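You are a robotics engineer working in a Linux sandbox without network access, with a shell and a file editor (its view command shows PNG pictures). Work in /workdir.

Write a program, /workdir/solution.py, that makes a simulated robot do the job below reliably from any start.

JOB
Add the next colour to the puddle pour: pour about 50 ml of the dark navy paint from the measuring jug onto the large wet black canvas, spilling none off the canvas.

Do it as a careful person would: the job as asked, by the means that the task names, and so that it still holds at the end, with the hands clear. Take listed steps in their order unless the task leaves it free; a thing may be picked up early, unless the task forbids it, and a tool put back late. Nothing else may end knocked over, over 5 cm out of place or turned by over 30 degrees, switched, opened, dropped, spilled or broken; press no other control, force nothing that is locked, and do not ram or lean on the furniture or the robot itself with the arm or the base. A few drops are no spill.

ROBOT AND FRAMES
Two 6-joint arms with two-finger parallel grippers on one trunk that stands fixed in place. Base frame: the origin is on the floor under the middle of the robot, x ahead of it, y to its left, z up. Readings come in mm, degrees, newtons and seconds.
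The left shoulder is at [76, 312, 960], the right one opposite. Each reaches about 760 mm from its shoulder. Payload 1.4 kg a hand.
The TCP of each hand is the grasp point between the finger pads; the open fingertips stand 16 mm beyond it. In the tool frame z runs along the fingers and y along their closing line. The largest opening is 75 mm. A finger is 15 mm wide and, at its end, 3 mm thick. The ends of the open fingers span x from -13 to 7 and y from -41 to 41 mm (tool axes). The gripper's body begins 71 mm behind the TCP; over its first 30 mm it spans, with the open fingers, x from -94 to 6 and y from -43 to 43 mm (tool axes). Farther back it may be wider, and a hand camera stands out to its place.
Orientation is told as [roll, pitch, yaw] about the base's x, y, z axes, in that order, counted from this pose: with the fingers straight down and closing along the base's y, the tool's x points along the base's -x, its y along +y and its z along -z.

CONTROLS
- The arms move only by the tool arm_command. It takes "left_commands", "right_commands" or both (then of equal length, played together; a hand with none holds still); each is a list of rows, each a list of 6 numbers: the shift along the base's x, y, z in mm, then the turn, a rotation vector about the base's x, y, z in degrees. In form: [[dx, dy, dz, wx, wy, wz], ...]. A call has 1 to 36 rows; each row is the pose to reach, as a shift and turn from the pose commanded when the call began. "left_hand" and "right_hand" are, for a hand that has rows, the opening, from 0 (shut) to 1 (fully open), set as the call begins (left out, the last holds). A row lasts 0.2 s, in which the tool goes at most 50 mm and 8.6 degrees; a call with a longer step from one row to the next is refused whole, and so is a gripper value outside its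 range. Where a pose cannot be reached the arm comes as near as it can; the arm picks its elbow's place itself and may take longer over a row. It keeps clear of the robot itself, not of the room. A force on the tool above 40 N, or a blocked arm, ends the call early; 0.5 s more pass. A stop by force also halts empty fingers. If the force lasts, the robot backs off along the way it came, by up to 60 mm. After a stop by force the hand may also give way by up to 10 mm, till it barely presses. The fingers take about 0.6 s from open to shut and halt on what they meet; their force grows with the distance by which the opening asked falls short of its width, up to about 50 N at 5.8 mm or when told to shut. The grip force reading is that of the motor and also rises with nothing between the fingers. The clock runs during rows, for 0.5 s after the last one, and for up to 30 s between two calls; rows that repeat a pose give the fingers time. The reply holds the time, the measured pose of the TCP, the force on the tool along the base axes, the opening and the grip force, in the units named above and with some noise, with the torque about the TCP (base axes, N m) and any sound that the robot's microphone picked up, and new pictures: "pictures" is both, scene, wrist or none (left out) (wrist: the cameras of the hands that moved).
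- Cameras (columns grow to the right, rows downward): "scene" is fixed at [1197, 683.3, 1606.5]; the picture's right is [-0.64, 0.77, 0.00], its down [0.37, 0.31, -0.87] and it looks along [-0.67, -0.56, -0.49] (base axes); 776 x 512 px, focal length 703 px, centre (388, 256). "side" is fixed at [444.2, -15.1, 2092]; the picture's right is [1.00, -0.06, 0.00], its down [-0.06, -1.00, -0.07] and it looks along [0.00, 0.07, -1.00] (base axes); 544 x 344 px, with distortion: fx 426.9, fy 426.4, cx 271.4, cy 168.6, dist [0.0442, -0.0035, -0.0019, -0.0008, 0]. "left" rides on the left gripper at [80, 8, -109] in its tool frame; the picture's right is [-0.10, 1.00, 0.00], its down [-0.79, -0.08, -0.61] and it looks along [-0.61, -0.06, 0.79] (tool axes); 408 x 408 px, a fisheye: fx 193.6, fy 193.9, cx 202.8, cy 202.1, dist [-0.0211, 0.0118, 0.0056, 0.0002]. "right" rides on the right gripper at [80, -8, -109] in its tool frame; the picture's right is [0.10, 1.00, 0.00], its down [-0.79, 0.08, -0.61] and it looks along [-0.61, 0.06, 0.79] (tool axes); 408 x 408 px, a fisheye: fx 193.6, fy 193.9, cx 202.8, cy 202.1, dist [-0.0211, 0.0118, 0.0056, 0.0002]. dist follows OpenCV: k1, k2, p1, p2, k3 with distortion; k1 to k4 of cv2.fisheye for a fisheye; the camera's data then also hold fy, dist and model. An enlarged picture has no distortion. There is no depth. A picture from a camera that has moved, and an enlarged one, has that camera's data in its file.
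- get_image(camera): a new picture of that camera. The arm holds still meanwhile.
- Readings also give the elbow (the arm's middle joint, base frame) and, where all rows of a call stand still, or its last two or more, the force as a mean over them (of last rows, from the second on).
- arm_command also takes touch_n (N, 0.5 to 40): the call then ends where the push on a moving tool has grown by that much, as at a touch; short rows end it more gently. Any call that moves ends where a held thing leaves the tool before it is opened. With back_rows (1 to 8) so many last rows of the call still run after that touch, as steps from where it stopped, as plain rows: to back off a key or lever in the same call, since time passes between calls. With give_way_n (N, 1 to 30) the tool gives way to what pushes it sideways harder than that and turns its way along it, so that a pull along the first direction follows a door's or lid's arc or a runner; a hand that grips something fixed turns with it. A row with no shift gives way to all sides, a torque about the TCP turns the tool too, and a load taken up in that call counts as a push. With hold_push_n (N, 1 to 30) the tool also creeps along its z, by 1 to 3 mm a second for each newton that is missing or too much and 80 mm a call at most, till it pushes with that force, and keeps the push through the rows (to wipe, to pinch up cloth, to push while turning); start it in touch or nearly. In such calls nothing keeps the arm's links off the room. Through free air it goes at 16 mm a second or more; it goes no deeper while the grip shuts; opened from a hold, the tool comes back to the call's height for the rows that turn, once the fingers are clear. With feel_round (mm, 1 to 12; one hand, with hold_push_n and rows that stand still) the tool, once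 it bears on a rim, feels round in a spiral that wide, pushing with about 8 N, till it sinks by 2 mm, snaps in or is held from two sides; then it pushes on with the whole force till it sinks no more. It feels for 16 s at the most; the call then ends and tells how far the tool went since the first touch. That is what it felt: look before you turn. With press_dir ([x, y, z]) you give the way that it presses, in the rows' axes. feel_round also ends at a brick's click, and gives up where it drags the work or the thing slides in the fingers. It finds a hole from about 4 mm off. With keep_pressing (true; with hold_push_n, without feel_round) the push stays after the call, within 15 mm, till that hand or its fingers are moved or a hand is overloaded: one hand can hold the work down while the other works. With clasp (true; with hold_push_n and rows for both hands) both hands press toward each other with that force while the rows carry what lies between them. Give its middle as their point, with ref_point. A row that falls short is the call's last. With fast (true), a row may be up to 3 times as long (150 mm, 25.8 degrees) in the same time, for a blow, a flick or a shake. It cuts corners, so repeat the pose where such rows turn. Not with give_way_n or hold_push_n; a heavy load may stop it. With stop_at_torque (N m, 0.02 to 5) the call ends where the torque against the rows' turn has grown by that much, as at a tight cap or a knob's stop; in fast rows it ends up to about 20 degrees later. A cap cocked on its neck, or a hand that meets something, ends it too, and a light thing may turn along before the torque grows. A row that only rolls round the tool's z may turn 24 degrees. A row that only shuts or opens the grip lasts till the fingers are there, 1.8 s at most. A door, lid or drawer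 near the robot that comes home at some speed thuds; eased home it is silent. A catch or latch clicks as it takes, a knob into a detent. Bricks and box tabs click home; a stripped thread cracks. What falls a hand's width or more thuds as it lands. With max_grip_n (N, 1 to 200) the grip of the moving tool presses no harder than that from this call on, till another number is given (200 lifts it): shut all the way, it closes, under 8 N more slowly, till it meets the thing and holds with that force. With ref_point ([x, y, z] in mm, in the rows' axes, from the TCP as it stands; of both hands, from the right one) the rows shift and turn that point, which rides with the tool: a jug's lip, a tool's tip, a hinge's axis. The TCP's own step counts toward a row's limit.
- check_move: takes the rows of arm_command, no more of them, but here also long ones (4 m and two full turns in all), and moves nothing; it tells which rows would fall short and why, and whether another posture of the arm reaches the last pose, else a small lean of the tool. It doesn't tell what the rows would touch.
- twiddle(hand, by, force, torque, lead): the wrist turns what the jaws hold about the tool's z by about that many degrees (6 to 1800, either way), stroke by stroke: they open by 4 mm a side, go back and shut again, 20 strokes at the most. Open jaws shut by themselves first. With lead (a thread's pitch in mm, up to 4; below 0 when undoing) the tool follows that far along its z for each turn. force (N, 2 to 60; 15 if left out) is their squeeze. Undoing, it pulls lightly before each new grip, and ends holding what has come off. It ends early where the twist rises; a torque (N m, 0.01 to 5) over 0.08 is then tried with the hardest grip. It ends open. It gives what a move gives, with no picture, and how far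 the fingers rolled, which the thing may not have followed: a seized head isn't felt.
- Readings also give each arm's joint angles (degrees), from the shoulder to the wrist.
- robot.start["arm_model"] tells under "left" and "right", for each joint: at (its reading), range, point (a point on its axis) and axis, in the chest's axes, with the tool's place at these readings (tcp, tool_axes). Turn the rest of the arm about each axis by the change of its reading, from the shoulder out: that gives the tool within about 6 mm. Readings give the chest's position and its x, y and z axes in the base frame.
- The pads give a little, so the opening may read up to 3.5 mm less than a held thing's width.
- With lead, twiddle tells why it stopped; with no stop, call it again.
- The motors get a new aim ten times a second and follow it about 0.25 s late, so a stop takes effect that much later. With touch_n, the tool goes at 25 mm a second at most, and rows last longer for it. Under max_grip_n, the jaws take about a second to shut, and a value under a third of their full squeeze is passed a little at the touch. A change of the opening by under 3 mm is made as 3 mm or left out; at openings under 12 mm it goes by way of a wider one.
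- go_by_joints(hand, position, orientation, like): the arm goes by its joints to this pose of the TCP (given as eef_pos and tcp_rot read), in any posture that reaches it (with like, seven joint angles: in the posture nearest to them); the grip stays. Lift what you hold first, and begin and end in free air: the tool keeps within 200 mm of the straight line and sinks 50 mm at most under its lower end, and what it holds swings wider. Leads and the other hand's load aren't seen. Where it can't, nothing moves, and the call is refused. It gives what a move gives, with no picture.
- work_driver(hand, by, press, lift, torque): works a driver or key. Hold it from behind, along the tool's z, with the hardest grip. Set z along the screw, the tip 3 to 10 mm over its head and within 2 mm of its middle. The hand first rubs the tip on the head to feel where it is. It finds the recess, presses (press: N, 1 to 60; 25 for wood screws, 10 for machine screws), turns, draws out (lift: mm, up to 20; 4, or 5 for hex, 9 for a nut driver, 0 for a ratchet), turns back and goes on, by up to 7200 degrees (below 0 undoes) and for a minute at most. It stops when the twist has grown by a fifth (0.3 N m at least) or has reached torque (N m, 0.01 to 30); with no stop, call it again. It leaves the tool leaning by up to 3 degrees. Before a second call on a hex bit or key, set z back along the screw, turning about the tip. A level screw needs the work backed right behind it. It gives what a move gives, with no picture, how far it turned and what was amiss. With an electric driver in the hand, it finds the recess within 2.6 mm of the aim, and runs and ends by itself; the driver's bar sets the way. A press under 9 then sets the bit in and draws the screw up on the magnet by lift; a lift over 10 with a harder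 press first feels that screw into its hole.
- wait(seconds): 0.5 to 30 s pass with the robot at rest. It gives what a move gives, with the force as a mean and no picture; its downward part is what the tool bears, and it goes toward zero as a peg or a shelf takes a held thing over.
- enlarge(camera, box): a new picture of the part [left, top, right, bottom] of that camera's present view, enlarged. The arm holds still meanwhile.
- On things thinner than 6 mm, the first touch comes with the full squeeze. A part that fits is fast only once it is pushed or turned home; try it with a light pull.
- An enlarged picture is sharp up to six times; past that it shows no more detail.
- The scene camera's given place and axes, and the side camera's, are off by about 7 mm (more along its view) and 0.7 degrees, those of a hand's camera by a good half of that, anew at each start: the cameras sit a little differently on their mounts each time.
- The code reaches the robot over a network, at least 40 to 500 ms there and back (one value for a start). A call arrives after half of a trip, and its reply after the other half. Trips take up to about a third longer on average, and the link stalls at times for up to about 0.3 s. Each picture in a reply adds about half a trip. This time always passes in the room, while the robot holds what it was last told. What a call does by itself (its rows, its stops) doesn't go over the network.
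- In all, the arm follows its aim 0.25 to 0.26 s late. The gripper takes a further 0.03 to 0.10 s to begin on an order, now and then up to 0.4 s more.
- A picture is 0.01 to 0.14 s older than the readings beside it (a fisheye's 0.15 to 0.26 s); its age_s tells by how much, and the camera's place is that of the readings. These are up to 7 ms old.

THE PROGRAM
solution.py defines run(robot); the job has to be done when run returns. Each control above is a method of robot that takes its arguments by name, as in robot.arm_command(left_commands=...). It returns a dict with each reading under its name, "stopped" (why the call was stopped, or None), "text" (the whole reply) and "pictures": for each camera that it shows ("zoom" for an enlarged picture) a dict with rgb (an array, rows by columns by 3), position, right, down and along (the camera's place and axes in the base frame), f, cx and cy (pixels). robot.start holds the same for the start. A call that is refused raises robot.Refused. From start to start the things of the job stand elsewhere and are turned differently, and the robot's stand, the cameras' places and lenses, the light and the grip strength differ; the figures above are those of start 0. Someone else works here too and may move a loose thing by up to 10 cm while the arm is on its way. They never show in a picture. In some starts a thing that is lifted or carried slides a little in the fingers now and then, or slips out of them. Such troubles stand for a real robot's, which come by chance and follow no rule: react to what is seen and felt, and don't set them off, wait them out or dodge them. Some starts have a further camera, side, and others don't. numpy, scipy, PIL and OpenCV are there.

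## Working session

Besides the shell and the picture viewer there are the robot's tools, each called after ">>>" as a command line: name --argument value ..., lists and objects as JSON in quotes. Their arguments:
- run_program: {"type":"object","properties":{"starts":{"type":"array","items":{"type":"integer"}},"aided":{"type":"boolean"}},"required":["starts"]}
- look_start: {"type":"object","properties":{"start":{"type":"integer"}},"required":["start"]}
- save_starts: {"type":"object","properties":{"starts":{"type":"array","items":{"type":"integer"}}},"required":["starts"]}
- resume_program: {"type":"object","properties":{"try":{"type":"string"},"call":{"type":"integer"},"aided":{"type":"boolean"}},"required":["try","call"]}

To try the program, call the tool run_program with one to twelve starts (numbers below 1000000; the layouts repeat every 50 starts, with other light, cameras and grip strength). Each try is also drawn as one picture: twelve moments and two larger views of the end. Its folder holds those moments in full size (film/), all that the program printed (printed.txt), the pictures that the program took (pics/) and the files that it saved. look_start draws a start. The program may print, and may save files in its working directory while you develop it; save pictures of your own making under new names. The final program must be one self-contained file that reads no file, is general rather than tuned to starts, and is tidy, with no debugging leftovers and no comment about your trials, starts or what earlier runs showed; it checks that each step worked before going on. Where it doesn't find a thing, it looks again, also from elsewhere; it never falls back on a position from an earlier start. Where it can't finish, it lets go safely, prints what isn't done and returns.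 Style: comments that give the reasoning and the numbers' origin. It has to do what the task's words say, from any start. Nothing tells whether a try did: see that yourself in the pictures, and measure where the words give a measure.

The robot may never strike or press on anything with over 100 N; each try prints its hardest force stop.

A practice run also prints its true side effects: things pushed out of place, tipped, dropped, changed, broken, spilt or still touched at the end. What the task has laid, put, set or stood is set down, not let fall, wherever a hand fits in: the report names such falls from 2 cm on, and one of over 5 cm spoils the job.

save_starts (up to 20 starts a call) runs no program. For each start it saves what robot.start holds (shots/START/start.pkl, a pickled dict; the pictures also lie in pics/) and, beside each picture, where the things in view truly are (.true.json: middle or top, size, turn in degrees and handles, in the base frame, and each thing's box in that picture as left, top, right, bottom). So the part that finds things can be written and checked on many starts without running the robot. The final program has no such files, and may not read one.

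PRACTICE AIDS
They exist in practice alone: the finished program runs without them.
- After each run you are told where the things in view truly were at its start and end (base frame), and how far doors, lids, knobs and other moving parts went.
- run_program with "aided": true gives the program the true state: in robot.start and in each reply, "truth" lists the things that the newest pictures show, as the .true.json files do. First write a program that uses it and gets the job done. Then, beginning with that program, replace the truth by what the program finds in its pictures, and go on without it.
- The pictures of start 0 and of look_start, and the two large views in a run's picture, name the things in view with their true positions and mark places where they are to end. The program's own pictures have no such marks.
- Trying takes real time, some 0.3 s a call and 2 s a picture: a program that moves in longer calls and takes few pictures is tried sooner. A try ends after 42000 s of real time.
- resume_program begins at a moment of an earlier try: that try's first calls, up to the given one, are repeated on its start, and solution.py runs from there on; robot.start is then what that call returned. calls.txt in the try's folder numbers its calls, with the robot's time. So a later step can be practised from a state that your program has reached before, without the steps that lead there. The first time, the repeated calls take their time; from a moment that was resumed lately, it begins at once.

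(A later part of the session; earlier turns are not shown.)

```bash
cd /workdir && cat build.sh && wc -l src/*.py && cat src/geom.py src/plan.py
```

```text
./mk.sh src/geom.py src/plan.py src/arm.py src/vis.py src/pour.py src/main.py "$@"
  140 src/arm.py
  100 src/devlog.py
  145 src/geom.py
  302 src/main.py
  171 src/plan.py
   64 src/pour.py
  280 src/vis.py
   36 src/vis0.py
    1 src/wa.py
    1 src/wb.py
 1240 total
import collections
import contextlib
import itertools

import cv2
import numpy as np
from scipy.optimize import least_squares
from scipy.spatial.transform import Rotation

# ---------------------------------------------------------------- the things
# All lengths are mm and all angles degrees. Poses are 4 x 4 matrices.
UP = np.array([0.0, 0.0, 1.0])
TABLE_Z = 900.0
CANVAS_Z = 950.0                      # a 20 mm frame on 30 mm feet
CANVAS_HALF = np.array([305.0, 233.0])
RINGS_ON_CANVAS = np.array([66.0, 56.0])   # the earlier colours, from its middle
RINGS_R = 80.0
# The jug's frame: origin in the middle of its foot, x towards the spout.
JUG_H, FOOT_R, RIM_R, SPOUT = 124.0, 52.0, 66.5, 11.0
LIP = np.array([RIM_R + SPOUT, 0.0, JUG_H])
JUG_WEIGHT = 4.8                      # N, about a third full
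JUG_MASS_CENTRE = np.array([0.0, 0.0, 40.0])

# ------------------------------------------------------------------ the arms
# Link lengths and joint ranges as given by robot.start["arm_model"]. Joints:
# base yaw, shoulder, elbow, wrist pitch, wrist yaw, roll.
HANDS = ("left", "right")
BASE = {"left": np.array([60.0, 300.0, 960.0]), "right": np.array([60.0, -300.0, 960.0])}
UPPER, FORE = 264.0, np.hypot(245.0, 60.0)
ELBOW_STRAIGHT = np.arctan2(60.0, 245.0)
LOW = np.array([-140.0, -88.0, 2.0, -88.0, -88.0, -118.0])
HIGH = np.array([140.0, 118.0, 175.0, 88.0, 88.0, 118.0])
STIFFNESS = np.array([80.0, 80.0, 80.0, 10.0, 10.0, 10.0])   # N m / rad, from sag under load
DOWN = np.diag([-1.0, 1.0, -1.0, 1.0])     # the tool with its fingers straight down
CAMERA_IN_TOOL = np.array([80.0, 0.0, -109.0])


class GiveUp(Exception):
    """A step that cannot be finished; the text says which."""


class TryAgain(Exception):
    """The jug does not stand, or is not held, as planned: let go and look afresh."""


# ------------------------------------------------------------------ geometry
def turn(axis, degrees):
    """Rotation(s) about the x, y or z axis."""
    a = np.radians(np.asarray(degrees, float))
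    i, j = {"x": (1, 2), "y": (2, 0), "z": (0, 1)}[axis]
    m = np.broadcast_to(np.eye(4), a.shape + (4, 4)).copy()
    m[..., i, i] = m[..., j, j] = np.cos(a)
    m[..., j, i], m[..., i, j] = np.sin(a), -np.sin(a)
    return m


def shift(x=0.0, y=0.0, z=0.0):
    """Translation(s)."""
    p = np.stack(np.broadcast_arrays(x, y, z), -1)
    m = np.broadcast_to(np.eye(4), p.shape[:-1] + (4, 4)).copy()
    m[..., :3, 3] = p
    return m


def spin(vector, about=(0.0, 0.0, 0.0)):
    """Rotation by a rotation vector (degrees) about a point."""
    m = np.eye(4)
    m[:3, :3] = Rotation.from_rotvec(vector, degrees=True).as_matrix()
    m[:3, 3] = about - m[:3, :3] @ about
    return m


def rotation_between(a, b):
    return Rotation.from_matrix(b[:3, :3] @ a[:3, :3].T).as_rotvec(degrees=True)


def apply(pose, points):
    return points @ pose[:3, :3].T + pose[:3, 3]


def unit(v):
    return v / np.maximum(np.linalg.norm(v, axis=-1, keepdims=True), 1e-9)


def direction(degrees):
    a = np.radians(degrees)
    return np.stack([np.cos(a), np.sin(a), 0 * a], -1)


def bearing(v):
    return np.degrees(np.arctan2(v[..., 1], v[..., 0]))


def wrap(degrees):
    return (degrees + 180.0) % 360.0 - 180.0


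def grid(*ranges):
    return np.stack(np.meshgrid(*ranges), -1).reshape(-1, len(ranges))


def eased(n):
    """n fractions up to 1 that begin and end at rest (minimum jerk)."""
    s = np.arange(1, n + 1) / n
    return s ** 3 * (10 - 15 * s + 6 * s * s)


def blend(a, b, s):
    """The pose a fraction s of the way from a to b."""
    return shift(*(b[:3, 3] - a[:3, 3]) * s) @ spin(rotation_between(a, b) * s, a[:3, 3]) @ a


def forward(hand, q):
    """The tool's pose at these joint angles."""
    return (shift(*BASE[hand]) @ turn("z", q[0]) @ shift(20) @ turn("y", q[1]) @ shift(z=UPPER)
            @ turn("y", q[2] - 90) @ shift(245, 0, 60) @ turn("y", q[3]) @ shift(74)
            @ turn("z", q[4]) @ turn("x", q[5]) @ shift(166.3, 0, -44) @ turn("y", 90))


def inverse(hand, poses):
    """Joint angles for the pose(s), and the mm by which the arm could still stretch."""
    x, y, z, p = (poses[..., :3, k] for k in range(4))
    wrist = p - 166.3 * z - 44 * x - BASE[hand]
    yaw = np.arctan2(wrist[..., 1], wrist[..., 0])
    out, across = direction(np.degrees(yaw)), direction(np.degrees(yaw) + 90)
    pitch = np.arctan2(-z[..., 2], (z * out).sum(-1))
    above = out * np.sin(pitch)[..., None] + np.cos(pitch)[..., None] * [0, 0, 1]
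    far = (wrist * out).sum(-1) - 20 - 74 * np.cos(pitch)
    high = wrist[..., 2] + 74 * np.sin(pitch)
    span = np.hypot(far, high)
    bend = np.arccos(np.clip((span ** 2 - UPPER ** 2 - FORE ** 2) / (2 * UPPER * FORE), -1, 1))
    shoulder = np.arctan2(far, high) - np.arctan2(FORE * np.sin(bend), UPPER + FORE * np.cos(bend))
    elbow = bend + ELBOW_STRAIGHT
    q = np.stack([yaw, shoulder, elbow, pitch - shoulder - elbow + np.pi / 2,
                  np.arcsin(np.clip((z * across).sum(-1), -1, 1)),
                  np.arctan2((y * above).sum(-1), -(x * above).sum(-1))], -1)
    return wrap(np.degrees(q)), UPPER + FORE - span


def slack(hand, poses):
    """How far the pose(s) lie inside the arm's range: degrees of a joint or mm of stretch."""
    q, stretch = inverse(hand, poses)
    return np.minimum(np.minimum(q - LOW, HIGH - q).min(-1), stretch - 5)


# ------------------------------------------------------------------ planning
# The jug is too wide for the jaws and its handle too far from its weight, so it
# is pinched by the wall, one finger inside and one outside. The fingers slant
# along the rim: the flatter they lie, the farther the arm reaches, but the
# less wall they hold and the lower the hand's camera hangs. Hence these costs.
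SLANT_COST = {45: 0, 52: 0, 58: 6, 63: 28, 68: 70}
# Places on the rim, in degrees from the spout, where the fingers (30 mm to
# either side of the pinch) miss both spout and handle.
PINCH_PLACES = np.r_[60:145:7, 224:309:7]
POUR_PLACE = 128         # from here the jug tips by a roll, and the fingers stay dry
MAX_TILT = 70.0
POUR_GAP = 40.0          # under the jug; joint friction lets it sink 10 to 15 mm
HOVER = 58.0             # fingertips some 20 mm over the rim
RELAY_LIFT = 32.0        # joint friction and the pads' give take some 10 mm off it
CARRY_LIFT = CANVAS_Z - TABLE_Z + POUR_GAP
PULL_IN = 0.4            # at full stretch a lift costs about this much reach per mm

# One errand with the jug: which hand pinches it how, whether it pours, where it sets it down.
Step = collections.namedtuple("Step", "hand pinch pours stand")


def pinch(place, slant, side):
    """The tool's pose in the jug's frame; side 1 has the jug on the hand's left."""
    # As deep as the gripper's body, 71 mm behind the pads, lets the fingers go. They bear on the
    # wall from the rim to their tips, 16 mm beyond the pads, and it settles square to the middle of that.
    cos, sin, _ = direction(slant)
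    depth = min(25, 71 * cos - 10)
    ahead = (depth / cos - 16) * sin / 2
    return (turn("z", place * side) @ shift(60, 0, JUG_H - depth) @ turn("z", 90 * side) @ shift(ahead)
            @ turn("x", 6 * side) @ turn("y", -slant) @ DOWN)


def standing(points, yaw):
    return shift(points[..., 0], points[..., 1], points[..., 2]) @ turn("z", yaw)


def tipped(tilt):
    """The jug tipped along x, its lip over the origin and its foot POUR_GAP above it."""
    pose = turn("y", tilt) @ shift(*-LIP)
    foot = apply(pose, np.array([FOOT_R, 0, 0]))[2]
    return shift(z=POUR_GAP + np.hypot(foot, 15)) @ pose


def inward(hand, points):
    return unit((BASE[hand] - points) * [1, 1, 0])


def lift_slack(hand, poses, height):
    """The slack of taking hold at the pose(s) and of lifting from there."""
    lifted = poses.copy()
    lifted[..., :3, 3] += PULL_IN * height * inward(hand, poses[..., :3, 3]) + [0, 0, height]
    return np.minimum(slack(hand, poses), slack(hand, lifted))


def shortage(value, least, enough):
    """A cost: nothing from `enough` up, rising below it, barred under `least`."""
    return np.where(value < least, np.inf, np.maximum(enough - value, 0))


def canvas_gap(canvas, points):
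    """Level distance from the canvas's outline, negative over the canvas."""
    d = np.abs(apply(np.linalg.inv(canvas), points)[..., :2]) - CANVAS_HALF
    return np.linalg.norm(np.maximum(d, 0), axis=-1) + np.minimum(d.max(-1), 0)


def rings_of(canvas):
    return apply(canvas, np.r_[RINGS_ON_CANVAS, 0])


def other(hand):
    return HANDS[1 - HANDS.index(hand)]


def plan_pour(hand, grip, canvas):
    """(cost, pose under the lip): as near the rings' middle as this grip reaches,
    with the spout turned to the other hand, whose camera watches the puddle."""
    rings = rings_of(canvas)
    short, yaws = np.arange(0.0, 120.0, 4.0)[:, None], np.arange(-180.0, 180.0, 4.0)
    spots = rings + short[..., None] * inward(hand, rings)
    poses = standing(spots, yaws)
    spare = np.min([slack(hand, poses @ (tipped(t) @ grip)) for t in (55, 62, MAX_TILT)], 0)
    # Upright, the jug reaches up to 100 mm less far.
    nearer = shift(*100 * inward(hand, rings)) @ poses
    spare = np.minimum(spare, slack(hand, nearer @ (tipped(0) @ grip)))
    away = np.abs(wrap(yaws - bearing(BASE[other(hand)] - rings)))
    cost = (short * (0.5 + short / 60) + 0.4 * shortage(-away, -100, -30) + shortage(spare, 5, 12)
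            + shortage(-canvas_gap(canvas, spots), 110, 150))
    best = np.unravel_index(np.argmin(cost), cost.shape)
    return cost[best], poses[best]


class Room:
    """The table round the jug. Only the strip between the jug's last place and the canvas
    is known to be free. edge is (point on the table's edge, direction into the table)."""

    def __init__(self, origin, canvas, edge):
        self.origin, self.canvas, self.into = origin, canvas, edge[1]
        self.along = np.cross(self.into, UP)
        self.along *= np.sign(self.along @ (canvas[:3, 3] - origin))
        steps = np.arange(-300.0, 301.0, 12.0)
        spots = origin + grid(steps, steps, [0.0])
        # Places to stand the jug: its foot's radius is 52 mm, and places are known to about 15 mm.
        cost = (shortage((spots - edge[0]) @ self.into, 62, 90) + shortage((spots - origin) @ self.along, -15, 0)
                + shortage(canvas_gap(canvas, spots), 76, 105)
                + shortage(canvas_gap(canvas, (spots + origin) / 2), 66, 66)
                + 0.04 * np.linalg.norm(spots - origin, axis=1))
        self.spots, self.spot_cost = spots[np.isfinite(cost)], cost[np.isfinite(cost)]

    def crowding(self, poses):
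        """The cost of the hand's camera hanging close to the wet canvas, and of the
        wrist standing out beside the jug, where bottles taller than it are kept."""
        camera = (poses @ shift(*CAMERA_IN_TOOL))[..., :3, 3]
        wrist = (poses @ shift(-44, 0, -140))[..., :3, 3] - self.origin
        return (3 * shortage(np.maximum(canvas_gap(self.canvas, camera), camera[..., 2] - CANVAS_Z), 16, 32)
                + 1.5 * np.minimum(wrist @ self.into + 85, -wrist @ self.along - 70).clip(0))

    def effort(self, hand, poses, lift=HOVER, least=4):
        """The cost of taking hold at the pose(s): crowded, near full stretch, or with the wrist bent aside."""
        return (self.crowding(poses) + shortage(lift_slack(hand, poses, lift), least, least + 14)
                + 0.2 * np.abs(inverse(hand, poses)[0][..., 4]))


def plan_step(jug, room, relay_cost, margin):
    """What to do next with the jug: take it for the pour, or first stand it where and how
    the pouring hand can take it. margin is reach to keep in hand."""
    canvas, spots, yaws = room.canvas, room.spots, np.arange(-180.0, 180.0, 10.0)
    stands = standing(spots[:, None], yaws)
    # The handle hangs lower than the canvas's top.
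    place_cost = room.spot_cost[:, None] + shortage(canvas_gap(canvas, (stands @ shift(-96))[..., :3, 3]), 15, 35)
    stand_cost = np.full(place_cost.shape, np.inf)
    above_table = jug[2, 3] - TABLE_Z     # a jug that has slipped may rest on the canvas

    options = []
    for hand, slant in itertools.product(HANDS, SLANT_COST):
        # With the jug between the two hands, the pouring hand never hides the puddle.
        how = POUR_PLACE, slant, 1 if hand == "right" else -1
        grip = pinch(*how)
        cost = plan_pour(hand, grip, canvas)[0] + SLANT_COST[slant]
        if np.isfinite(cost):
            now = shortage(lift_slack(hand, jug @ grip, CARRY_LIFT - above_table) - margin, 2, 12)
            now += room.crowding(jug @ grip)
            later = room.effort(hand, stands @ grip, CARRY_LIFT, 9) + place_cost
            stand_cost = np.minimum(stand_cost, cost + later)
            if not above_table:
                options.append((cost + now, Step(hand, how, True, jug)))
            elif np.isfinite(later).any():
                options.append((cost + now, Step(hand, how, True, stands.reshape(-1, 4, 4)[later.argmin()])))

    if np.isfinite(stand_cost).any():
        # A stand that is only turned part of the way is worth a second move.
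        best_yaw, best_spot = yaws[stand_cost.min(0).argmin()], spots[stand_cost.min(1).argmin()]
        partway = 0.2 * np.linalg.norm(spots - best_spot, axis=1)[:, None] + 0.8 * np.abs(wrap(yaws - best_yaw))
        stand_cost = np.minimum(stand_cost, stand_cost.min() + 70 + place_cost + partway)
        keep = np.argsort(stand_cost, 0)[:12], np.arange(len(yaws))
        stands, stand_cost = stands[keep].reshape(-1, 4, 4), stand_cost[keep].ravel()

        for hand, side, slant in itertools.product(HANDS, (1, -1), SLANT_COST):
            grips = pinch(PINCH_PLACES, slant, side)
            takes = room.effort(hand, jug @ grips, least=4 + margin)
            for place, grip, take in zip(PINCH_PLACES, grips, takes):
                if np.isfinite(take):
                    put = room.effort(hand, stands @ grip, CARRY_LIFT if above_table else HOVER)
                    cost = relay_cost + SLANT_COST[slant] + take + put + stand_cost
                    options.append((cost.min(), Step(hand, (place, slant, side), False, stands[cost.argmin()])))

    cost, step = min(options, key=lambda option: option[0], default=(np.inf, None))
    if not np.isfinite(cost):
        raise GiveUp("no hand can bring the jug over the canvas")
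    return step
```

View /workdir/v/a.png

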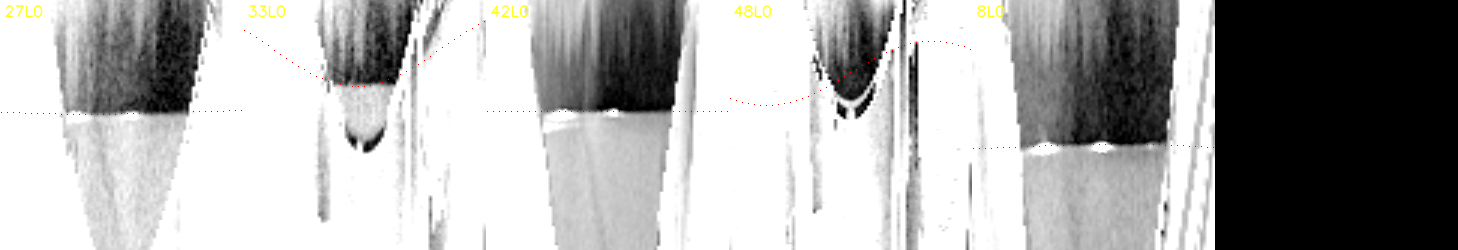

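```bash
cd /workdir && cat src/arm.py src/vis.py
```

```text
# -------------------------------------------------------------------- moving
def within_reach(hand, poses, empty=False):
    """The poses, each drawn in towards the shoulder as far as it must be. An empty hand may also
    raise its fingers (about its camera, so that nothing comes lower); one with the jug may turn aside."""
    poses = np.array(poses)
    axis, changes = "y" if empty else "z", grid(np.arange(200.0), np.arange(-30.0, 1 if empty else 31, 1.5))
    for i in np.flatnonzero(slack(hand, poses) < 4):
        frame = standing(apply(poses[i], CAMERA_IN_TOOL), bearing(poses[i, :3, 3] - BASE[hand]))
        tries = frame @ shift(-changes[:, 0]) @ turn(axis, changes[:, 1]) @ (np.linalg.inv(frame) @ poses[i])
        room = np.minimum(slack(hand, tries), 4)
        if room.max() < -2:
            raise GiveUp(f"the {hand} arm cannot follow its way")
        poses[i] = tries[np.argmin(np.abs(changes) @ [1, 5] - 25 * room)]
    return poses


def viewpoint(hand, heading, out, height, pitch):
    """The tool's pose that has its camera this far out from the shoulder and this high."""
    return (shift(*BASE[hand][:2], height) @ turn("z", heading) @ shift(out)
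            @ turn("y", pitch - 90) @ DOWN @ shift(*-CAMERA_IN_TOOL))


class Arm:
    """One arm, driven by absolute poses. Its joints are soft, so each pose is sent
    raised by as much as the load will pull it down."""

    def __init__(self, robot, hand):
        self.robot, self.hand = robot, hand
        self.read(robot.start)
        self.sent = self.aim = self.pose
        self.grip = None          # the tool's pose in the jug's frame while it holds it
        self.load = self.pinch_width = 0.0
        self.at_jug = False       # whether the fingers may be down over its rim

    def read(self, reply):
        roll, pitch, yaw = reply[self.hand + "_tcp_rot"]
        self.pose = (shift(*reply[self.hand + "_eef_pos"]) @ turn("z", yaw) @ turn("y", pitch)
                     @ turn("x", roll) @ DOWN)
        self.width = reply[self.hand + "_gripper_width"]
        self.clock = reply["clock"]

    def raised(self, pose, load):
        q = inverse(self.hand, pose)[0]
        if load:
            centre = apply(np.linalg.inv(self.grip), JUG_MASS_CENTRE)
            heights = [apply(forward(self.hand, q + d), centre)[2] for d in np.eye(7, 6) * 0.01]
            lever = (np.array(heights[:6]) - heights[6]) / np.radians(0.01) / 1000
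            q = q + np.degrees(load * lever / STIFFNESS)
        # A pose beyond the arm's range would make the robot drop its command.
        q[2] = max(q[2], 28.0)
        return forward(self.hand, np.clip(q, LOW + 1.5, HIGH - 1.5))

    def follow(self, poses, opening=None, load=None, **options):
        """Go through the poses, one a row, taking the load up or off on the way."""
        poses = within_reach(self.hand, poses, self.grip is None)
        loads = self.load + ((self.load if load is None else load) - self.load) * eased(len(poses))
        ahead = [self.raised(p, w) for p, w in zip(poses, loads)]
        self.aim, self.load = poses[-1], loads[-1]
        if opening is not None:
            options[self.hand + "_hand"] = opening
        stops = 0
        while ahead:
            rows, last = [], self.sent
            while ahead and len(rows) < 36:
                # A row may span 50 mm and 8.6 degrees; longer steps are divided.
                parts = max(np.linalg.norm(ahead[0][:3, 3] - last[:3, 3]) / 45,
                            np.linalg.norm(rotation_between(last, ahead[0])) / 8)
                last = ahead.pop(0) if parts <= 1 else blend(last, ahead[0], 1 / np.ceil(parts))
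                rows.append(last)
            options[self.hand + "_commands"] = [
                np.r_[p[:3, 3] - self.sent[:3, 3], rotation_between(self.sent, p)].tolist() for p in rows]
            reply = self.robot.arm_command(**options)
            self.read(reply)
            self.sent = rows[-1]
            stopped = reply["stopped"] or "out of reach" in reply["text"]
            if stopped:
                self.sent = self.pose      # the robot now counts from where the tool is
            if self.grip is not None and (self.width < 1.2 or "left the tool" in reply["text"]):
                self.aim, self.grip, self.load = self.pose, None, 0.0
                raise TryAgain
            if stopped:
                stops += 1
                if stops > 1:
                    self.aim = self.pose
                    raise GiveUp(f"the {self.hand} arm was stopped on its way")
                # Joint friction can pass for a force, so the rest is tried once more.
                reached = np.argmin([np.linalg.norm(p[:3, 3] - self.pose[:3, 3])
                                     + 5 * np.linalg.norm(rotation_between(p, self.pose)) for p in rows])
                ahead = [blend(self.pose, rows[reached], s) for s in eased(4)] + rows[reached:] + ahead
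        return reply

    def line(self, pose, mm=25.0, degrees=4.0, **options):
        """Straight to the pose, at a mean of so many mm or degrees a row."""
        rows = max(np.linalg.norm(pose[:3, 3] - self.aim[:3, 3]) / mm,
                   np.linalg.norm(rotation_between(self.aim, pose)) / degrees, 3)
        return self.follow([blend(self.aim, pose, s) for s in eased(int(min(rows, 36)))], **options)

    def swing(self, *poses, **options):
        """Through the poses by turning each joint evenly, for long ways through free air."""
        q = inverse(self.hand, within_reach(self.hand, [self.aim, *poses], True))[0]
        return self.follow([forward(self.hand, a + (b - a) * s) for a, b in zip(q, q[1:])
                            for s in eased(int(max(np.abs(b - a).max() / 6, 3)))], **options)

    def lift(self, base, start, end, rows, up=UP, **options):
        """Straight up or down between two heights over a pose."""
        return self.follow(shift(*np.outer(up, start + (end - start) * eased(rows))) @ base, **options)

    def hold(self, rows, **options):
        return self.follow([self.aim] * rows, **options)

    def unfold(self):
        """From the start, where the hand may hang below the table's edge: first straight
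        up, with the fingers leaning outward, as the wrist needs it at that height."""
        p = self.pose[:3, 3]
        high = shift(p[0], p[1], max(p[2] + 40, 1090.0))
        self.line(high @ turn("z", bearing(p - BASE[self.hand])) @ turn("y", -35) @ DOWN, opening=1.0)
        self.park()

    def folded(self, heading):
        return viewpoint(self.hand, heading, 30, 1140, 45)

    def reach_out(self, pose, **options):
        """Turn while still folded and only then stretch, so as not to sweep over the table."""
        return self.swing(self.folded(inverse(self.hand, pose)[0][0]), pose, **options)

    def park(self):
        """Folded over its own shoulder, where it hides nothing from the scene camera."""
        if self.at_jug:
            self.hold(2, opening=0.45)
            self.lift(self.aim, 0, np.clip(1110 - self.aim[2, 3], 60, 100), 7)
            self.at_jug = False
        parked = self.folded(20 if self.hand == "left" else -20)
        if not np.allclose(self.aim, parked, atol=0.01):
            self.swing(self.folded(inverse(self.hand, self.aim)[0][0]), parked, opening=1.0)

    def slid(self):
        """The curved wall holds the jaws the wider apart the more of it lies between them."""
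        return abs(self.width - self.pinch_width) > 1 + 0.2 * self.pinch_width


# ------------------------------------------------------------------- pictures
def project(picture, points):
    """Pixel positions of points in the base frame."""
    d = np.asarray(points, float) - picture["position"]
    x, y, z = d @ picture["right"], d @ picture["down"], d @ picture["along"]
    k = picture.get("dist")
    if picture.get("model") == "fisheye":
        r = np.hypot(x, y) + 1e-9
        a = np.arctan2(r, z)
        a2 = a * a
        s = a * (1 + a2 * (k[0] + a2 * (k[1] + a2 * (k[2] + a2 * k[3])))) / r
        x, y = x * s, y * s
    else:
        z = np.maximum(z, 1.0)
        x, y = x / z, y / z
        if k is not None:
            r2 = np.minimum(x * x + y * y, 2.0)
            s = 1 + r2 * (k[0] + r2 * (k[1] + r2 * k[4]))
            x, y = (x * s + 2 * k[2] * x * y + k[3] * (r2 + 2 * x * x),
                    y * s + k[2] * (r2 + 2 * y * y) + 2 * k[3] * x * y)
    return np.stack([picture["cx"] + picture["f"] * x,
                     picture["cy"] + picture.get("fy", picture["f"]) * y], -1)


def box_around(picture, points):
    """The part of the picture that holds the points, for enlarge."""
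    size = np.array(picture["rgb"].shape[1::-1])
    uv = project(picture, points).reshape(-1, 2)
    low = np.clip(uv.min(0), 0, size - 24)
    return [int(v) for v in np.r_[low, np.clip(uv.max(0), low + 24, size)]]


def circle(centre, radius, n=24):
    return centre + radius * direction(np.arange(n) * 360 / n)


def sample(image, uv):
    """The image's values at these pixels (the border's beyond it)."""
    flat = uv.reshape(-1, uv.shape[-2], 2).astype(np.float32)
    values = cv2.remap(image, flat, None, cv2.INTER_LINEAR, borderMode=cv2.BORDER_REPLICATE)
    return values.reshape(uv.shape[:-1] + image.shape[2:])


def in_view(picture, uv):
    return ((uv > 1) & (uv < np.array(picture["rgb"].shape[1::-1]) - 2)).all(-1)


class Edges:
    """A picture's edges, as the distance to the nearest one for each direction."""

    def __init__(self, picture):
        self.picture = picture
        # On a log scale an edge is as strong in dim light as in bright.
        grey = cv2.GaussianBlur(np.log(picture["rgb"].mean(2, dtype=np.float32) + 25), (0, 0), 0.9)
        gx, gy = (cv2.Sobel(grey, cv2.CV_32F, k, 1 - k) * 1000 for k in (1, 0))
        # Weaker than twice the grain of the dark parts is no edge.
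        least = max(130, 3.2 * np.percentile(np.hypot(gx, gy)[(grey < np.median(grey)) & (grey > np.log(28))], 25))
        edge = cv2.Canny(gx.astype(np.int16), gy.astype(np.int16), least, 2 * least, L2gradient=True) > 0
        angle = np.degrees(np.arctan2(gy, gx))
        gaps = np.stack([cv2.distanceTransform(np.uint8(~edge | (np.abs(wrap(angle - a)) > 20)), cv2.DIST_L2, 3)
                         for a in range(0, 360, 15)])
        self.gaps = np.concatenate([gaps, np.minimum(gaps[:12], gaps[12:])]).reshape(-1, grey.shape[1])

    def match(self, lines, tolerance, dark_left=False):
        """For each piece of the lines (..., points, 3): how near it lies to an edge, from
        0 to 1, and whether it is in view. tolerance is in mm at the thing."""
        uv = project(self.picture, lines)
        step, at = np.diff(uv, axis=-2), (uv[..., 1:, :] + uv[..., :-1, :]) / 2
        way = np.rint((bearing(step) + 90) / 15)
        seen = in_view(self.picture, at)
        at[..., 1] += (way % 24 if dark_left else 24 + way % 12) * len(self.picture["rgb"])
        away = np.linalg.norm(lines[..., :1, :] - self.picture["position"], axis=-1)
        pixels = np.maximum(tolerance * self.picture["f"] / away, 1.2)
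        return seen / (1 + (sample(self.gaps, at) / pixels) ** 2), seen


def best(fits):
    return max(fits, key=lambda fit: fit[0])


def refine(score, pose, spread, about, tolerances, tries=150):
    """The pose near this one that scores best (cross-entropy search). spread: how
    far off it may be, in mm and degrees along and about its own axes."""
    random = np.random.default_rng(0)
    mean, shape = np.zeros(6), np.diag(np.square(spread) + 1e-9)

    def moved(steps):
        m = shift(*(steps[:, :3] + about).T)
        m[:, :3, :3] = Rotation.from_rotvec(steps[:, 3:], degrees=True).as_matrix()
        return pose @ m @ shift(*-np.array(about))

    for tolerance in tolerances:
        steps = random.multivariate_normal(mean, shape, tries)
        top = steps[np.argsort(-score(moved(steps), tolerance))[:tries // 7]]
        shape = 0.35 * shape + 0.65 * (top - mean).T @ (top - mean) / len(top)
        mean = top.mean(0)
    found = moved(mean[None])
    return score(found, tolerances[-1])[0], found[0]


# ------------------------------------------------------------ seeing the jug
def wall_radius(z):
    return FOOT_R + (RIM_R - FOOT_R) * z / JUG_H


def wall(angle, z):
    """Points of the jug's outline; the spout runs down its front as a ridge."""
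    r = wall_radius(z)
    r = np.maximum(r, (r + SPOUT * (z / JUG_H) ** 2.5) * np.cos(np.radians(angle)))
    return r[..., None] * direction(angle) + z[..., None] * UP


def jug_score(edges, poses, tolerance, round_only=False):
    """How well the jug's outline at each pose lies on the picture's edges, from 0 to 1."""
    def match(points, dark_left=False):
        return edges.match(points @ poses[:, :3, :3].transpose(0, 2, 1) + poses[:, None, :3, 3],
                           tolerance, dark_left)

    eye = np.einsum("ni,nij->nj", edges.picture["position"] - poses[:, :3, 3], poses[:, :3, :3])[:, None]
    # Sides and foot: where the line of sight grazes the cone, dark on the inside.
    graze = np.degrees(np.arccos(np.clip(wall_radius(eye[..., 2]) / np.hypot(eye[..., 0], eye[..., 1]), -1, 1)))
    up = np.linspace(4, 104, 11)
    parts = [match(wall(bearing(eye) - graze, up[::-1]), True),
             match(wall(bearing(eye) + graze * np.linspace(-0.9, 0.9, 13), np.ones(13)), True),
             match(wall(bearing(eye) + graze, up), True)]
    # The rim: both edges of a 2.6 mm bead that is drawn out to the spout.
    angles = np.linspace(-180, 180, 29 if round_only else 61)
    radius = RIM_R + (not round_only) * SPOUT * np.exp(-(angles[:, None] / 15) ** 2)
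    rim = radius * direction(angles) + (JUG_H - 1.3) * UP
    across = 1.3 * unit(np.cross(np.gradient(rim, axis=0), eye - rim))
    parts += [match(rim + across), match(rim - across)]
    if not round_only:
        # The handle: a strip of 15 by 4 mm that hangs 92 mm from the axis, where it stands out beside the jug.
        strip = np.linspace([-92, 0, 42], [-92, 0, 98], 9)
        sight = unit((eye - strip[4]) * [1, 1, 0])
        corner = np.sign(np.cross(sight, UP)) * [2, 7.5, 0]
        free = 92 * np.abs(sight[..., 1]) > 62
        for near, seen in match(strip + corner), match(strip - corner):
            parts.append((np.where(free, near, 0.5 * seen), seen))
    near, seen = (np.concatenate(p, 1) for p in zip(*parts))
    # What lies outside the picture counts as much as a chance match.
    return (near + 0.35 * ~seen).mean(1)


def lean(poses):
    return np.degrees(np.arccos(np.clip(poses[..., 2, 2], -1, 1)))


def across_view(picture, point, reach):
    """A grid of places round a point, at right angles to the line of sight."""
    sight = unit(point - picture["position"])
    side = unit(np.cross(sight, UP))
    steps = np.arange(-reach, reach + 1, 5.0)
    return point + grid(steps, steps) @ np.array([side, np.cross(sight, side)])


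def peaks(points, scores, apart, count):
    """The indices of the best points that lie this far apart."""
    found = []
    for i in np.argsort(-scores)[:3000]:
        if len(found) < count and all(np.linalg.norm(points[i] - points[j]) > apart for j in found):
            found.append(i)
    return found


def jug_places(edges, points, tolerance, apart, count, leaning=False):
    """The most jug-like of these places, however the jug is turned."""
    poses = standing(points, bearing(points - edges.picture["position"]))
    if leaning:     # with its foot on the canvas's edge, by 29 degrees at most
        leans = [spin(by * direction(way), JUG_H / 2 * UP) for by in (13, 24) for way in range(0, 360, 30)]
        poses = (poses[:, None] @ np.array(leans)).reshape(-1, 4, 4)
    scores = np.concatenate([jug_score(edges, poses[i:i + 2000], tolerance, True)
                             for i in range(0, len(poses), 2000)])
    return poses[peaks((poses @ shift(z=JUG_H))[:, :3, 3], scores, apart, count)]


def fit_jug(edges, pose, mm, degrees, turned):
    """(score, pose) from a guess that is off by about so many mm, degrees of lean and
    degrees of turn. With no turn, the spout and handle are left out."""
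    back = np.linalg.inv(pose)

    def score(poses, tolerance):
        change = back @ poses
        strain = (lean(change) / degrees) ** 2 + (bearing(change[:, :3, 0]) / 8) ** 2
        return jug_score(edges, poses, tolerance, not turned) - 0.002 * strain

    return max((refine(score, pose, [wide, wide, wide, degrees, degrees, turned], 90 * UP, np.geomspace(wide, 1, 26))
                for wide in (mm, mm / 2)), key=lambda f: f[0])


def find_jug(edges, places, leaning):
    """(score, pose, lead) of the jug at about one of these places. The lead is by how
    much the spout's direction beats any other."""
    body = best(fit_jug(edges, pose, 6, 2.5, 0) for pose in jug_places(edges, places, 4, 15, 4, leaning))[1]
    yaws = np.arange(0.0, 360.0, 3.0)
    scores = jug_score(edges, body @ turn("z", yaws), 2)
    fits = [fit_jug(edges, body @ turn("z", yaws[i]), 3, 2, 4) for i in peaks(direction(yaws), scores, 0.6, 5)]
    score, pose = best(fits)
    return score, pose, score - max((s for s, p in fits if p[:3, 0] @ pose[:3, 0] < 0.9), default=0)


def refind_jug(picture, expected):
    """(score, pose) of the jug close to where, and turned as, it is expected."""
    edges, steps = Edges(picture), np.arange(-45.0, 46.0, 5.0)
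    poses = shift(*grid(steps, steps, steps[2:-2]).T) @ expected
    scores = jug_score(edges, poses, 4)
    return best(fit_jug(edges, poses[i], 5, 2.5, 4) for i in peaks(poses[:, :3, 3], scores, 14, 5))


# --------------------------------------------------------- seeing the canvas
def ring_score(picture, red, poses):
    """How well the picture shows the earlier colours' rings at each pose, from -1 to 1."""
    radii = np.arange(22.0, 96.0, 3.0)
    # Their brightness from the middle out: gold and white, black, white, copper, white, canvas.
    pattern = np.interp(radii, [34, 39, 43, 48, 57, 63, 65, 70, 76, 82], [1, .1, .1, 1, 1, .45, .45, .9, .8, 0])
    points = (radii[:, None, None] * direction(np.arange(16) * 22.5 + 7 * radii[:, None])).reshape(-1, 3)
    seen = sample(red, project(picture, points @ poses[:, :3, :3].transpose(0, 2, 1) + poses[:, None, :3, 3]))
    return unit(seen - seen.mean(1, keepdims=True)) @ unit(np.repeat(pattern - pattern.mean(), 16))


def find_rings(picture, points):
    """(score, pose) of the rings, which lie at about one of these places."""
    red = cv2.GaussianBlur(picture["rgb"][..., 0].astype(np.float32), (0, 0), 0.7)
    poses = standing(points, 0.0)
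    scores = np.concatenate([ring_score(picture, red, poses[i:i + 1000]) for i in range(0, len(poses), 1000)])
    return max((refine(lambda p, _: ring_score(picture, red, p), poses[i], [8, 8, 8, 2, 2, 0], 0 * UP, range(40))
                for i in peaks(points, scores, 12, 3)), key=lambda f: f[0])


def top_view(picture, pose, half):
    """The plane of this pose seen from above, a pixel to the mm."""
    steps = np.arange(-half, half + 1.0)
    points = apply(pose, grid(steps, steps, [0.0])).reshape(len(steps), -1, 3)
    return sample(picture["rgb"].astype(np.float32), project(picture, points))


def brightness(picture, points):
    """The log of the grey value at the points, and whether they are in view."""
    uv = project(picture, points)
    return sample(np.log(picture["rgb"].mean(2, dtype=np.float32) + 25), uv), in_view(picture, uv)


def find_canvas(picture, rings):
    """(score, pose) of the canvas round its rings: black within its outline, the light table outside."""
    s = np.linspace(-0.95, 0.95, 20)
    sides = np.r_[grid(s, [-1, 1], [0]), grid([-1, 1], s, [0])]
    outline, outward = sides * np.r_[CANVAS_HALF, 0], np.trunc(sides)

    def score(poses, band):
        def placed(points):
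            return points @ poses[:, :3, :3].transpose(0, 2, 1) + poses[:, None, :3, 3]

        # Towards the camera the frame's 20 mm side shows as well.
        facing = ((placed(outline + outward) - placed(outline)) * (picture["position"] - placed(outline))).sum(-1) > 0
        inside, seen = brightness(picture, placed(outline - band * outward))
        outside = brightness(picture, placed(outline + band * outward) - 20 * facing[..., None] * UP)[0]
        return (np.tanh(2 * (outside - inside)) * seen).mean(1) - (inside * seen).sum(1) / seen.sum(1).clip(1)

    poses = standing(rings, np.arange(0.0, 360.0, 1.5)) @ shift(*-RINGS_ON_CANVAS)
    scores = score(poses, 14) + score(poses, 28)
    first, second = peaks(poses[:, :3, 0], scores, 0.7, 2)
    return scores[first] - scores[second], poses[first]


def find_edge(picture, jug, canvas):
    """(score, (point, direction into the table)) of the table's edge between the robot
    and the jug: the light top on one side, the dark floor on the other."""
    lines = grid(np.arange(-60.0, 61.0), np.arange(30.0, 400.0, 4.0))
    into = direction(lines[:, 0])
    feet = jug - into * lines[:, 1:]
    points = feet[:, None] + np.arange(-600, 601, 25)[:, None] * np.cross(UP, into)[:, None]
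    bands = np.array([brightness(picture, points + d * into[:, None])[0] for d in (8, 50, -8, -60)])
    open_to_view = in_view(picture, project(picture, points)) & (canvas_gap(canvas, points) > 20)
    scores = (np.tanh(bands[:2].min(0) - bands[2:].max(0)).clip(0) * open_to_view).mean(1)
    foot, into = feet[scores.argmax()], into[scores.argmax()]
    # A camera on the robot's side sees the lower edge of the 30 mm thick top.
    sight = foot - picture["position"]
    return scores.max(), (foot + into * (4 + 30 * max(sight @ into / -sight[2], 0)), into)
```

```bash
cd /workdir && cat src/pour.py src/main.py; cat mk.sh
```

```text
# ------------------------------------------------------- measuring the paint
WANTED = 50.0            # ml
ENOUGH = 41.0            # ml; topping up from here would overshoot by more than is missing
PUDDLE_DEPTH = 4.0       # to which this paint spreads on the wet canvas
DRY_TILT = 38.0          # a jug half full begins to run at 40 degrees
SLOW_FLOW = 1.5          # ml/s
# Once the jug is told to tip back, paint comes for this many seconds, and these ml from the spout.
STOP_TIME, AFTER_RUN = 0.7, 2.5


class Puddle:
    """The poured paint, seen as the dark disc that covers the light rings."""
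    HALF, DRIFT = 90, 36     # the square that is looked at, and how far the view may wander

    def __init__(self, picture, rings):
        self.rings, self.drift = rings, np.zeros(2)
        self.before = self.lightness(picture, self.HALF)
        points = self.square(self.HALF)
        inside = np.linalg.norm(points, axis=-1) < RINGS_R + 3
        self.dim = 0.4 * np.percentile(self.before[inside], 85)
        self.light = inside & (self.before > self.dim)
        self.points = points[self.light]
        self.centre = np.zeros(2)

    @staticmethod
    def square(half):
        steps = np.arange(-half, half + 1.0)
        return np.stack(np.meshgrid(steps, steps), -1)

    def lightness(self, picture, half):
        """The red channel, in which gold and copper are light too, less the sheen of
        the wet paint, which is no more than the least blue nearby."""
        view = top_view(picture, self.rings, half)
        return view[..., 0] - cv2.morphologyEx(cv2.blur(view[..., 2], (3, 3)), cv2.MORPH_OPEN, np.ones((21, 21)))

    def covered_area(self, picture):
        """How much of the rings lies under paint; the disc's centre is found anew from its outline."""
        # The soft arm lets its camera wander, so what is left of the rings is first laid on
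        # their first picture. Paint only darkens: light where there was none is a mismatch.
        wide = self.lightness(picture, self.HALF + self.DRIFT)
        fit = cv2.matchTemplate(np.float32(wide > self.dim), np.float32(self.light) - 0.6, cv2.TM_CCORR)
        drifts = self.square(self.DRIFT)
        row, column = np.unravel_index(np.argmax(fit - 3 * np.linalg.norm(drifts - self.drift, axis=-1)), fit.shape)
        self.drift = drifts[row, column]
        now = wide[row:row + len(self.light), column:column + len(self.light)]
        covered = (now < 0.5 * self.before)[self.light]
        if covered.sum() < 80:
            return 0
        guess = np.r_[np.median(self.points[covered], 0), np.sqrt(covered.sum() / 2)]

        def misfit(disc):
            within = 0.5 + 0.5 * np.tanh((disc[2] - np.linalg.norm(self.points - disc[:2], axis=1)) / 2)
            return np.r_[within - covered, 0.06 * (disc - guess)[:2]]

        disc = least_squares(misfit, guess, max_nfev=25).x
        self.centre = disc[:2]
        return int(np.sum(np.linalg.norm(self.points - self.centre, axis=1) < disc[2]))

    def ml(self, area):
        """The paint in the disc that covers this much of the rings; the rest of it lies unseen on the black."""
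        radius = np.r_[0, np.sort(np.linalg.norm(self.points - self.centre, axis=1))][area]
        return np.pi * radius ** 2 * PUDDLE_DEPTH / 1000


# ------------------------------------------------------------------- the job
class Job:
    def __init__(self, robot):
        self.robot = robot
        self.arms = {hand: Arm(robot, hand) for hand in HANDS}
        self.jug = self.canvas = self.edge = None     # as surveyed
        self.rings_seen = None            # in the scene camera's own terms
        self.correction = np.zeros(3)     # added to what the survey sees
        self.stand = None                 # where the jug in the hand is to be set down
        self.puddle = None
        self.tilt = self.poured = 0.0

    # -------- looking
    def zoom(self, camera, picture, points):
        return self.robot.enlarge(camera=camera, box=box_around(picture, points))["pictures"]["zoom"]

    def picture(self, camera):
        return self.robot.get_image(camera=camera)["pictures"][camera]

    def views(self):
        """(camera, picture) of the table: the scene camera's twice, then each hand's from above."""
        for _ in range(2):
            yield "scene", self.picture("scene")
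        for inwards, hand in itertools.product((15, -35), HANDS):
            arm = self.arms[hand]
            arm.reach_out(viewpoint(hand, inwards if hand == "right" else -inwards, 200, 1215, 50))
            yield hand, self.picture(hand)
            arm.park()

    def see_jug(self, camera, picture, table):
        for leaning, guess in itertools.product((False, True), jug_places(Edges(picture), table, 4, 80, 3)):
            at = guess[:3, 3]
            edges = Edges(self.zoom(camera, picture, [circle(at, 80), circle(at + JUG_H * UP, 115)]))
            sight = unit(at - picture["position"])
            places = across_view(picture, at, 10) + np.arange(-90, 91, 15)[:, None, None] * sight
            score, jug, lead = find_jug(edges, places.reshape(-1, 3), leaning)
            # The jug scores about 0.8, the rings and other round things under 0.56.
            if score > 0.62 and lead > (0.01 if leaning else 0.025):
                return jug

    def see_canvas(self, camera, picture, places):
        score, rings = find_rings(picture, places)
        if score > 0.65:
            close = self.zoom(camera, picture, circle(rings[:3, 3], 130))
            score, rings = find_rings(close, across_view(picture, rings[:3, 3], 10))
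            lead, canvas = find_canvas(picture, rings[:3, 3])
            if score > 0.7 and lead > 0.05:
                self.rings_seen = rings[:3, 3] if camera == "scene" else None
                return self.level(canvas, CANVAS_Z)

    def level(self, pose, height):
        return standing(np.r_[(pose[:3, 3] + self.correction)[:2], height], bearing(pose[:3, 0]))

    def grounded(self, jug):
        """The jug as seen, set on what bears it. After a slip that may be the canvas, or its edge."""
        if lean(jug) < 8:
            return self.level(jug, TABLE_Z if canvas_gap(self.canvas, jug[:3, 3] + self.correction) > 0 else CANVAS_Z)
        return shift(*self.correction[:2], TABLE_Z + FOOT_R * np.hypot(*jug[:2, 2]) - jug[2, 3]) @ jug

    def survey(self):
        """Find the jug, the canvas and the table's edge, looking on till all are seen."""
        # Once paint covers the rings, the canvas is taken to lie where it was last seen.
        jug, canvas = None, self.canvas if self.poured else None
        for camera, picture in self.views():
            # A hand camera's place and lean are less sure, and with them the table's height.
            heights = [0] if camera == "scene" else [-45, -15, 15, 45]
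            table = grid(np.arange(100, 1100, 6.0), np.arange(-1000, 1000, 6.0), TABLE_Z + np.array(heights))
            table = table[in_view(picture, project(picture, table + 50 * UP))]
            if jug is None:
                jug = self.see_jug(camera, picture, table)
            if canvas is None:
                canvas = self.see_canvas(camera, picture, table + (CANVAS_Z - TABLE_Z) * UP)
            if jug is None or canvas is None:
                continue
            if self.edge is None:
                score, edge = find_edge(picture, jug[:3, 3], canvas)
                self.edge = edge if score > 0.15 else None
            if self.edge is not None:
                self.canvas = canvas
                self.jug = self.grounded(jug)
                return self.park()
        missing = "the standing jug" if jug is None else "the canvas" if canvas is None else "the table's edge"
        raise GiveUp(missing + " is not to be seen")

    def canvas_moved(self):
        """Whether someone has shifted the canvas since it was seen; if so, it is placed anew."""
        if self.rings_seen is None or self.poured:
            return False
        picture = self.picture("scene")
        steps = np.arange(-150.0, 151.0, 6.0)
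        canvas = self.see_canvas("scene", picture, self.rings_seen + grid(steps, steps, [0.0]))
        moved = canvas is not None and np.linalg.norm(rings_of(canvas) - rings_of(self.canvas)) > 15
        if moved:
            self.canvas = canvas
        return moved

    # -------- handling the jug
    def aim_at_jug(self, arm, grip):
        """The jug's pose in this arm's readings. They are off by up to 25 mm and 6 degrees, so the
        hand aims by its own camera, from 70 mm over the rim, which then shows as an open ellipse."""
        rise = max(JUG_H + 70 - apply(grip, CAMERA_IN_TOOL)[2], 95)
        look = self.jug @ shift(*(rise * UP - 35 * unit(grip[:3, 2] * [1, 1, 0]))) @ grip
        arm.reach_out(look, opening=0.5)
        score, seen = refind_jug(self.picture(arm.hand), self.jug)
        # A true fit scores 0.5 to 0.7 and a chance one up to 0.45: a weak one must be seen twice.
        if score < 0.54:
            first = seen
            arm.line(shift(z=25) @ arm.aim, mm=5)
            score, seen = refind_jug(self.picture(arm.hand), self.jug)
            if score < 0.46 or np.linalg.norm((seen - first)[:3, 3]) > 20:
                raise TryAgain
        return seen

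    def take(self, arm, place, slant, side):
        """Pinch the jug's wall. Returns the shift from surveyed places to this arm's readings."""
        grip = pinch(place, slant, side)
        seen = self.aim_at_jug(arm, grip)
        offset = apply(seen, grip[:3, 3]) - apply(self.jug, grip[:3, 3])
        goals = [seen @ pinch(place, flatter, side) for flatter in range(slant, 71)]
        goals = [goal for goal in goals if slack(arm.hand, goal) > 4]
        if not goals or np.hypot(*offset[:2]) > 35:
            # The survey was off or the jug has been moved: the plan no longer holds.
            self.correction += offset * [1, 1, 0]
            raise TryAgain
        if self.canvas_moved():
            raise TryAgain
        goal = goals[0]
        arm.line(shift(*HOVER * self.jug[:3, 2]) @ goal, mm=10)
        arm.at_jug = True
        arm.lift(goal, HOVER, -2, 8, self.jug[:3, 2])
        # A finger that stands on the rim leaves the hand high.
        if arm.pose[2, 3] - goal[2, 3] > 7:
            arm.lift(goal, -2, -8, 3)
        if arm.pose[2, 3] - goal[2, 3] > 12:
            raise TryAgain
        arm.hold(5, opening=0.0)
        # The 3 mm wall, being curved, keeps the jaws 4 to 13 mm apart.
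        if not 3 < arm.width < 16:
            raise TryAgain
        arm.grip, arm.pinch_width = np.linalg.inv(shift(*offset) @ self.jug) @ goal, arm.width
        return shift(*offset)

    def lift(self, arm):
        """Raise the jug just clear, and make sure that it has come up in the fingers."""
        start = arm.pose[2, 3]
        base = shift(z=start - arm.aim[2, 3]) @ arm.aim
        arm.lift(base, arm.aim[2, 3] - start, RELAY_LIFT, 10, load=JUG_WEIGHT)
        short = start + RELAY_LIFT - arm.pose[2, 3]
        if short > 8:
            arm.lift(base, RELAY_LIFT, RELAY_LIFT + min(short, 25) - 4, 5)
        if arm.slid() or arm.pose[2, 3] - start < 15:
            raise TryAgain

    def carry(self, arm, to):
        """Move the jug straight there, gently, since paint slops. It rises before
        it goes and sinks as it arrives, so that it clears the canvas's edge."""
        start = arm.aim @ np.linalg.inv(arm.grip)
        rise = to[2, 3] - start[2, 3]
        end = shift(z=-rise) @ within_reach(arm.hand, [to @ arm.grip])[0] @ np.linalg.inv(arm.grip)
        way = max(np.linalg.norm((end - start)[:3, 3]) / 25, np.linalg.norm(rotation_between(start, end)) / 6)
        across, up = eased(int(min(10 + way, 30))), eased(4 + int(abs(rise) / 12))
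        # The two motions share three rows, in which each barely moves.
        first, second = (up, across) if rise > 0 else (across, up)
        first, second = np.r_[first, np.ones(len(second) - 3)], np.r_[np.zeros(len(first) - 3), second]
        up, across = (first, second) if rise > 0 else (second, first)
        arm.follow([shift(z=rise * u) @ blend(start, end, a) @ arm.grip for u, a in zip(up, across)])

    def put(self, arm):
        """Set the jug down on its stand: let the table take its weight, then open by degrees."""
        self.carry(arm, shift(z=RELAY_LIFT) @ self.stand)
        arm.line(shift(z=-4) @ self.stand @ arm.grip, mm=3.5)
        arm.hold(6, load=-1.0)
        arm.aim, arm.grip, arm.load = arm.pose, None, 0.0
        arm.hold(2, opening=(arm.width + 4) / 75)

    def park(self):
        """Leave the jug standing and both hands clear."""
        for arm in sorted(self.arms.values(), key=lambda arm: arm.at_jug):
            if arm.grip is not None:
                with contextlib.suppress(TryAgain):
                    self.put(arm)
            arm.park()

    # -------- pouring
    def watch(self, arm):
        """Bring this arm's camera as near over the rings as it gets, clear of the other hand."""
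        way = rings_of(self.canvas) - BASE[arm.hand]
        arm.reach_out(viewpoint(arm.hand, bearing(way), np.clip(np.hypot(*way[:2]) - 430, 100, 280), 1232, 35))

    def gauge(self, arm):
        """A function that gives the area of the rings that this arm's camera sees covered."""
        picture = self.picture(arm.hand)
        if not self.poured:
            rings = rings_of(self.canvas)
            close = self.zoom(arm.hand, picture, across_view(picture, rings, 190))
            rings = find_rings(close, across_view(picture, rings, 130))[1][:3, 3]
            close = self.zoom(arm.hand, picture, circle(rings, 135))
            score, rings = find_rings(close, across_view(picture, rings, 10))
            if score < 0.7:
                raise TryAgain
            self.puddle = Puddle(close, rings)
        area = circle(self.puddle.rings[:3, 3], 135)
        return lambda: self.puddle.covered_area(self.zoom(arm.hand, picture, area))

    def tip(self, arm, spot, tilt, rows):
        arm.follow([spot @ tipped(self.tilt + (tilt - self.tilt) * s) @ arm.grip for s in eased(rows)])
        self.tilt = tilt

    def dose(self, arm, spot, gauge):
        """Tip on by little steps while the paint runs slowly, and back in time for the wanted amount."""
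        seen = [(arm.hold(1)["clock"], gauge())]      # (time, covered area)
        now, period, steps = arm.clock, 0.5, 0
        while True:
            now += period
            then, earlier = next((s for s in reversed(seen) if s[0] < now - 0.6), seen[0])
            seen.append((now, gauge()))
            ml = self.puddle.ml(seen[-1][1])
            rate = (ml - self.puddle.ml(earlier)) / (now - then)
            # This picture is a period old, and the next chance to stop comes a period later.
            if ml + AFTER_RUN + rate * (STOP_TIME + 1.5 * period) >= WANTED:
                break
            if rate < SLOW_FLOW:
                if self.tilt >= MAX_TILT or arm.slid():
                    break
                # A degree frees some 20 ml.
                self.tip(arm, spot, self.tilt + (0.7 if ml < 1 else 0.4), 1)
                # Pictures carry no time. One takes 1.5 trips of the network; a step takes one, and 0.7 s.
                now, steps = arm.clock, steps + 1
                period = max((now - seen[0][0] - 0.7 * steps) / (len(seen) + steps / 1.5), 0.08)
        self.tip(arm, spot, self.tilt - 9, 3)
        # The spout drains and the puddle spreads out within some five seconds.
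        arm.hold(22)
        self.poured = float(np.median([self.puddle.ml(gauge()) for _ in range(3)]))

    def pour(self, arm, offset):
        """Bring the lifted jug over the rings, pour, and turn it upright there."""
        for _ in range(3):
            cost, spot = plan_pour(arm.hand, arm.grip, offset @ self.canvas)
            if not np.isfinite(cost):
                raise TryAgain
            self.carry(arm, spot @ tipped(0))
            if arm.slid():
                raise TryAgain
            if not self.canvas_moved():
                break
        watcher = self.arms[other(arm.hand)]
        self.watch(watcher)
        self.tilt = 0.0
        try:
            self.tip(arm, spot, DRY_TILT, 26)
            gauge = self.gauge(watcher)
            # The least that a fresh start of the flow brings is about 10 ml.
            for _ in range(3):
                if self.poured < ENOUGH and not arm.slid():
                    self.dose(arm, spot, gauge)
        finally:
            if arm.grip is not None:
                self.tip(arm, spot, 0.0, 36)
        if self.poured < ENOUGH and not arm.slid():
            raise GiveUp("no more paint is seen to come")

    def do(self):
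        for arm in self.arms.values():
            arm.unfold()
        relays, failures, origin = 0, 0, None
        while relays + failures < 10:
            self.survey()
            if self.jug[2, 3] == TABLE_Z:
                if self.poured >= ENOUGH:
                    return
                origin = self.jug[:3, 3]
            elif origin is None:
                raise GiveUp("the jug stands on the canvas, and no free place for it is known")
            room = Room(origin, self.canvas, (self.edge[0] + self.correction, self.edge[1]))
            step = plan_step(self.jug, room, 40 + 30 * relays, min(2 * failures, 6))
            arm = self.arms[step.hand]
            try:
                offset = self.take(arm, *step.pinch)
                self.stand = offset @ self.jug
                self.lift(arm)
                self.stand = offset @ step.stand
                if step.pours and self.poured < ENOUGH:
                    self.pour(arm, offset)
                else:
                    relays += 1
            except TryAgain:
                failures += 1
            self.park()
        raise GiveUp("the jug could not be taken and held")


def run(robot):
    job = Job(robot)
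    try:
        job.do()
        print(f"Poured about {job.poured:.0f} ml; the jug stands on the table.")
    except (GiveUp, robot.Refused) as why:
        print(f"Not done: {why}. About {job.poured:.0f} of {WANTED:.0f} ml are poured.")
        try:
            job.park()
        except (GiveUp, robot.Refused) as why:
            print(f"The hands could not be brought clear: {why}.")
#!/bin/bash
cat "$@" | grep -v -E '^from (kin|dev|vis) import' > solution.py
python -m py_compile solution.py
```

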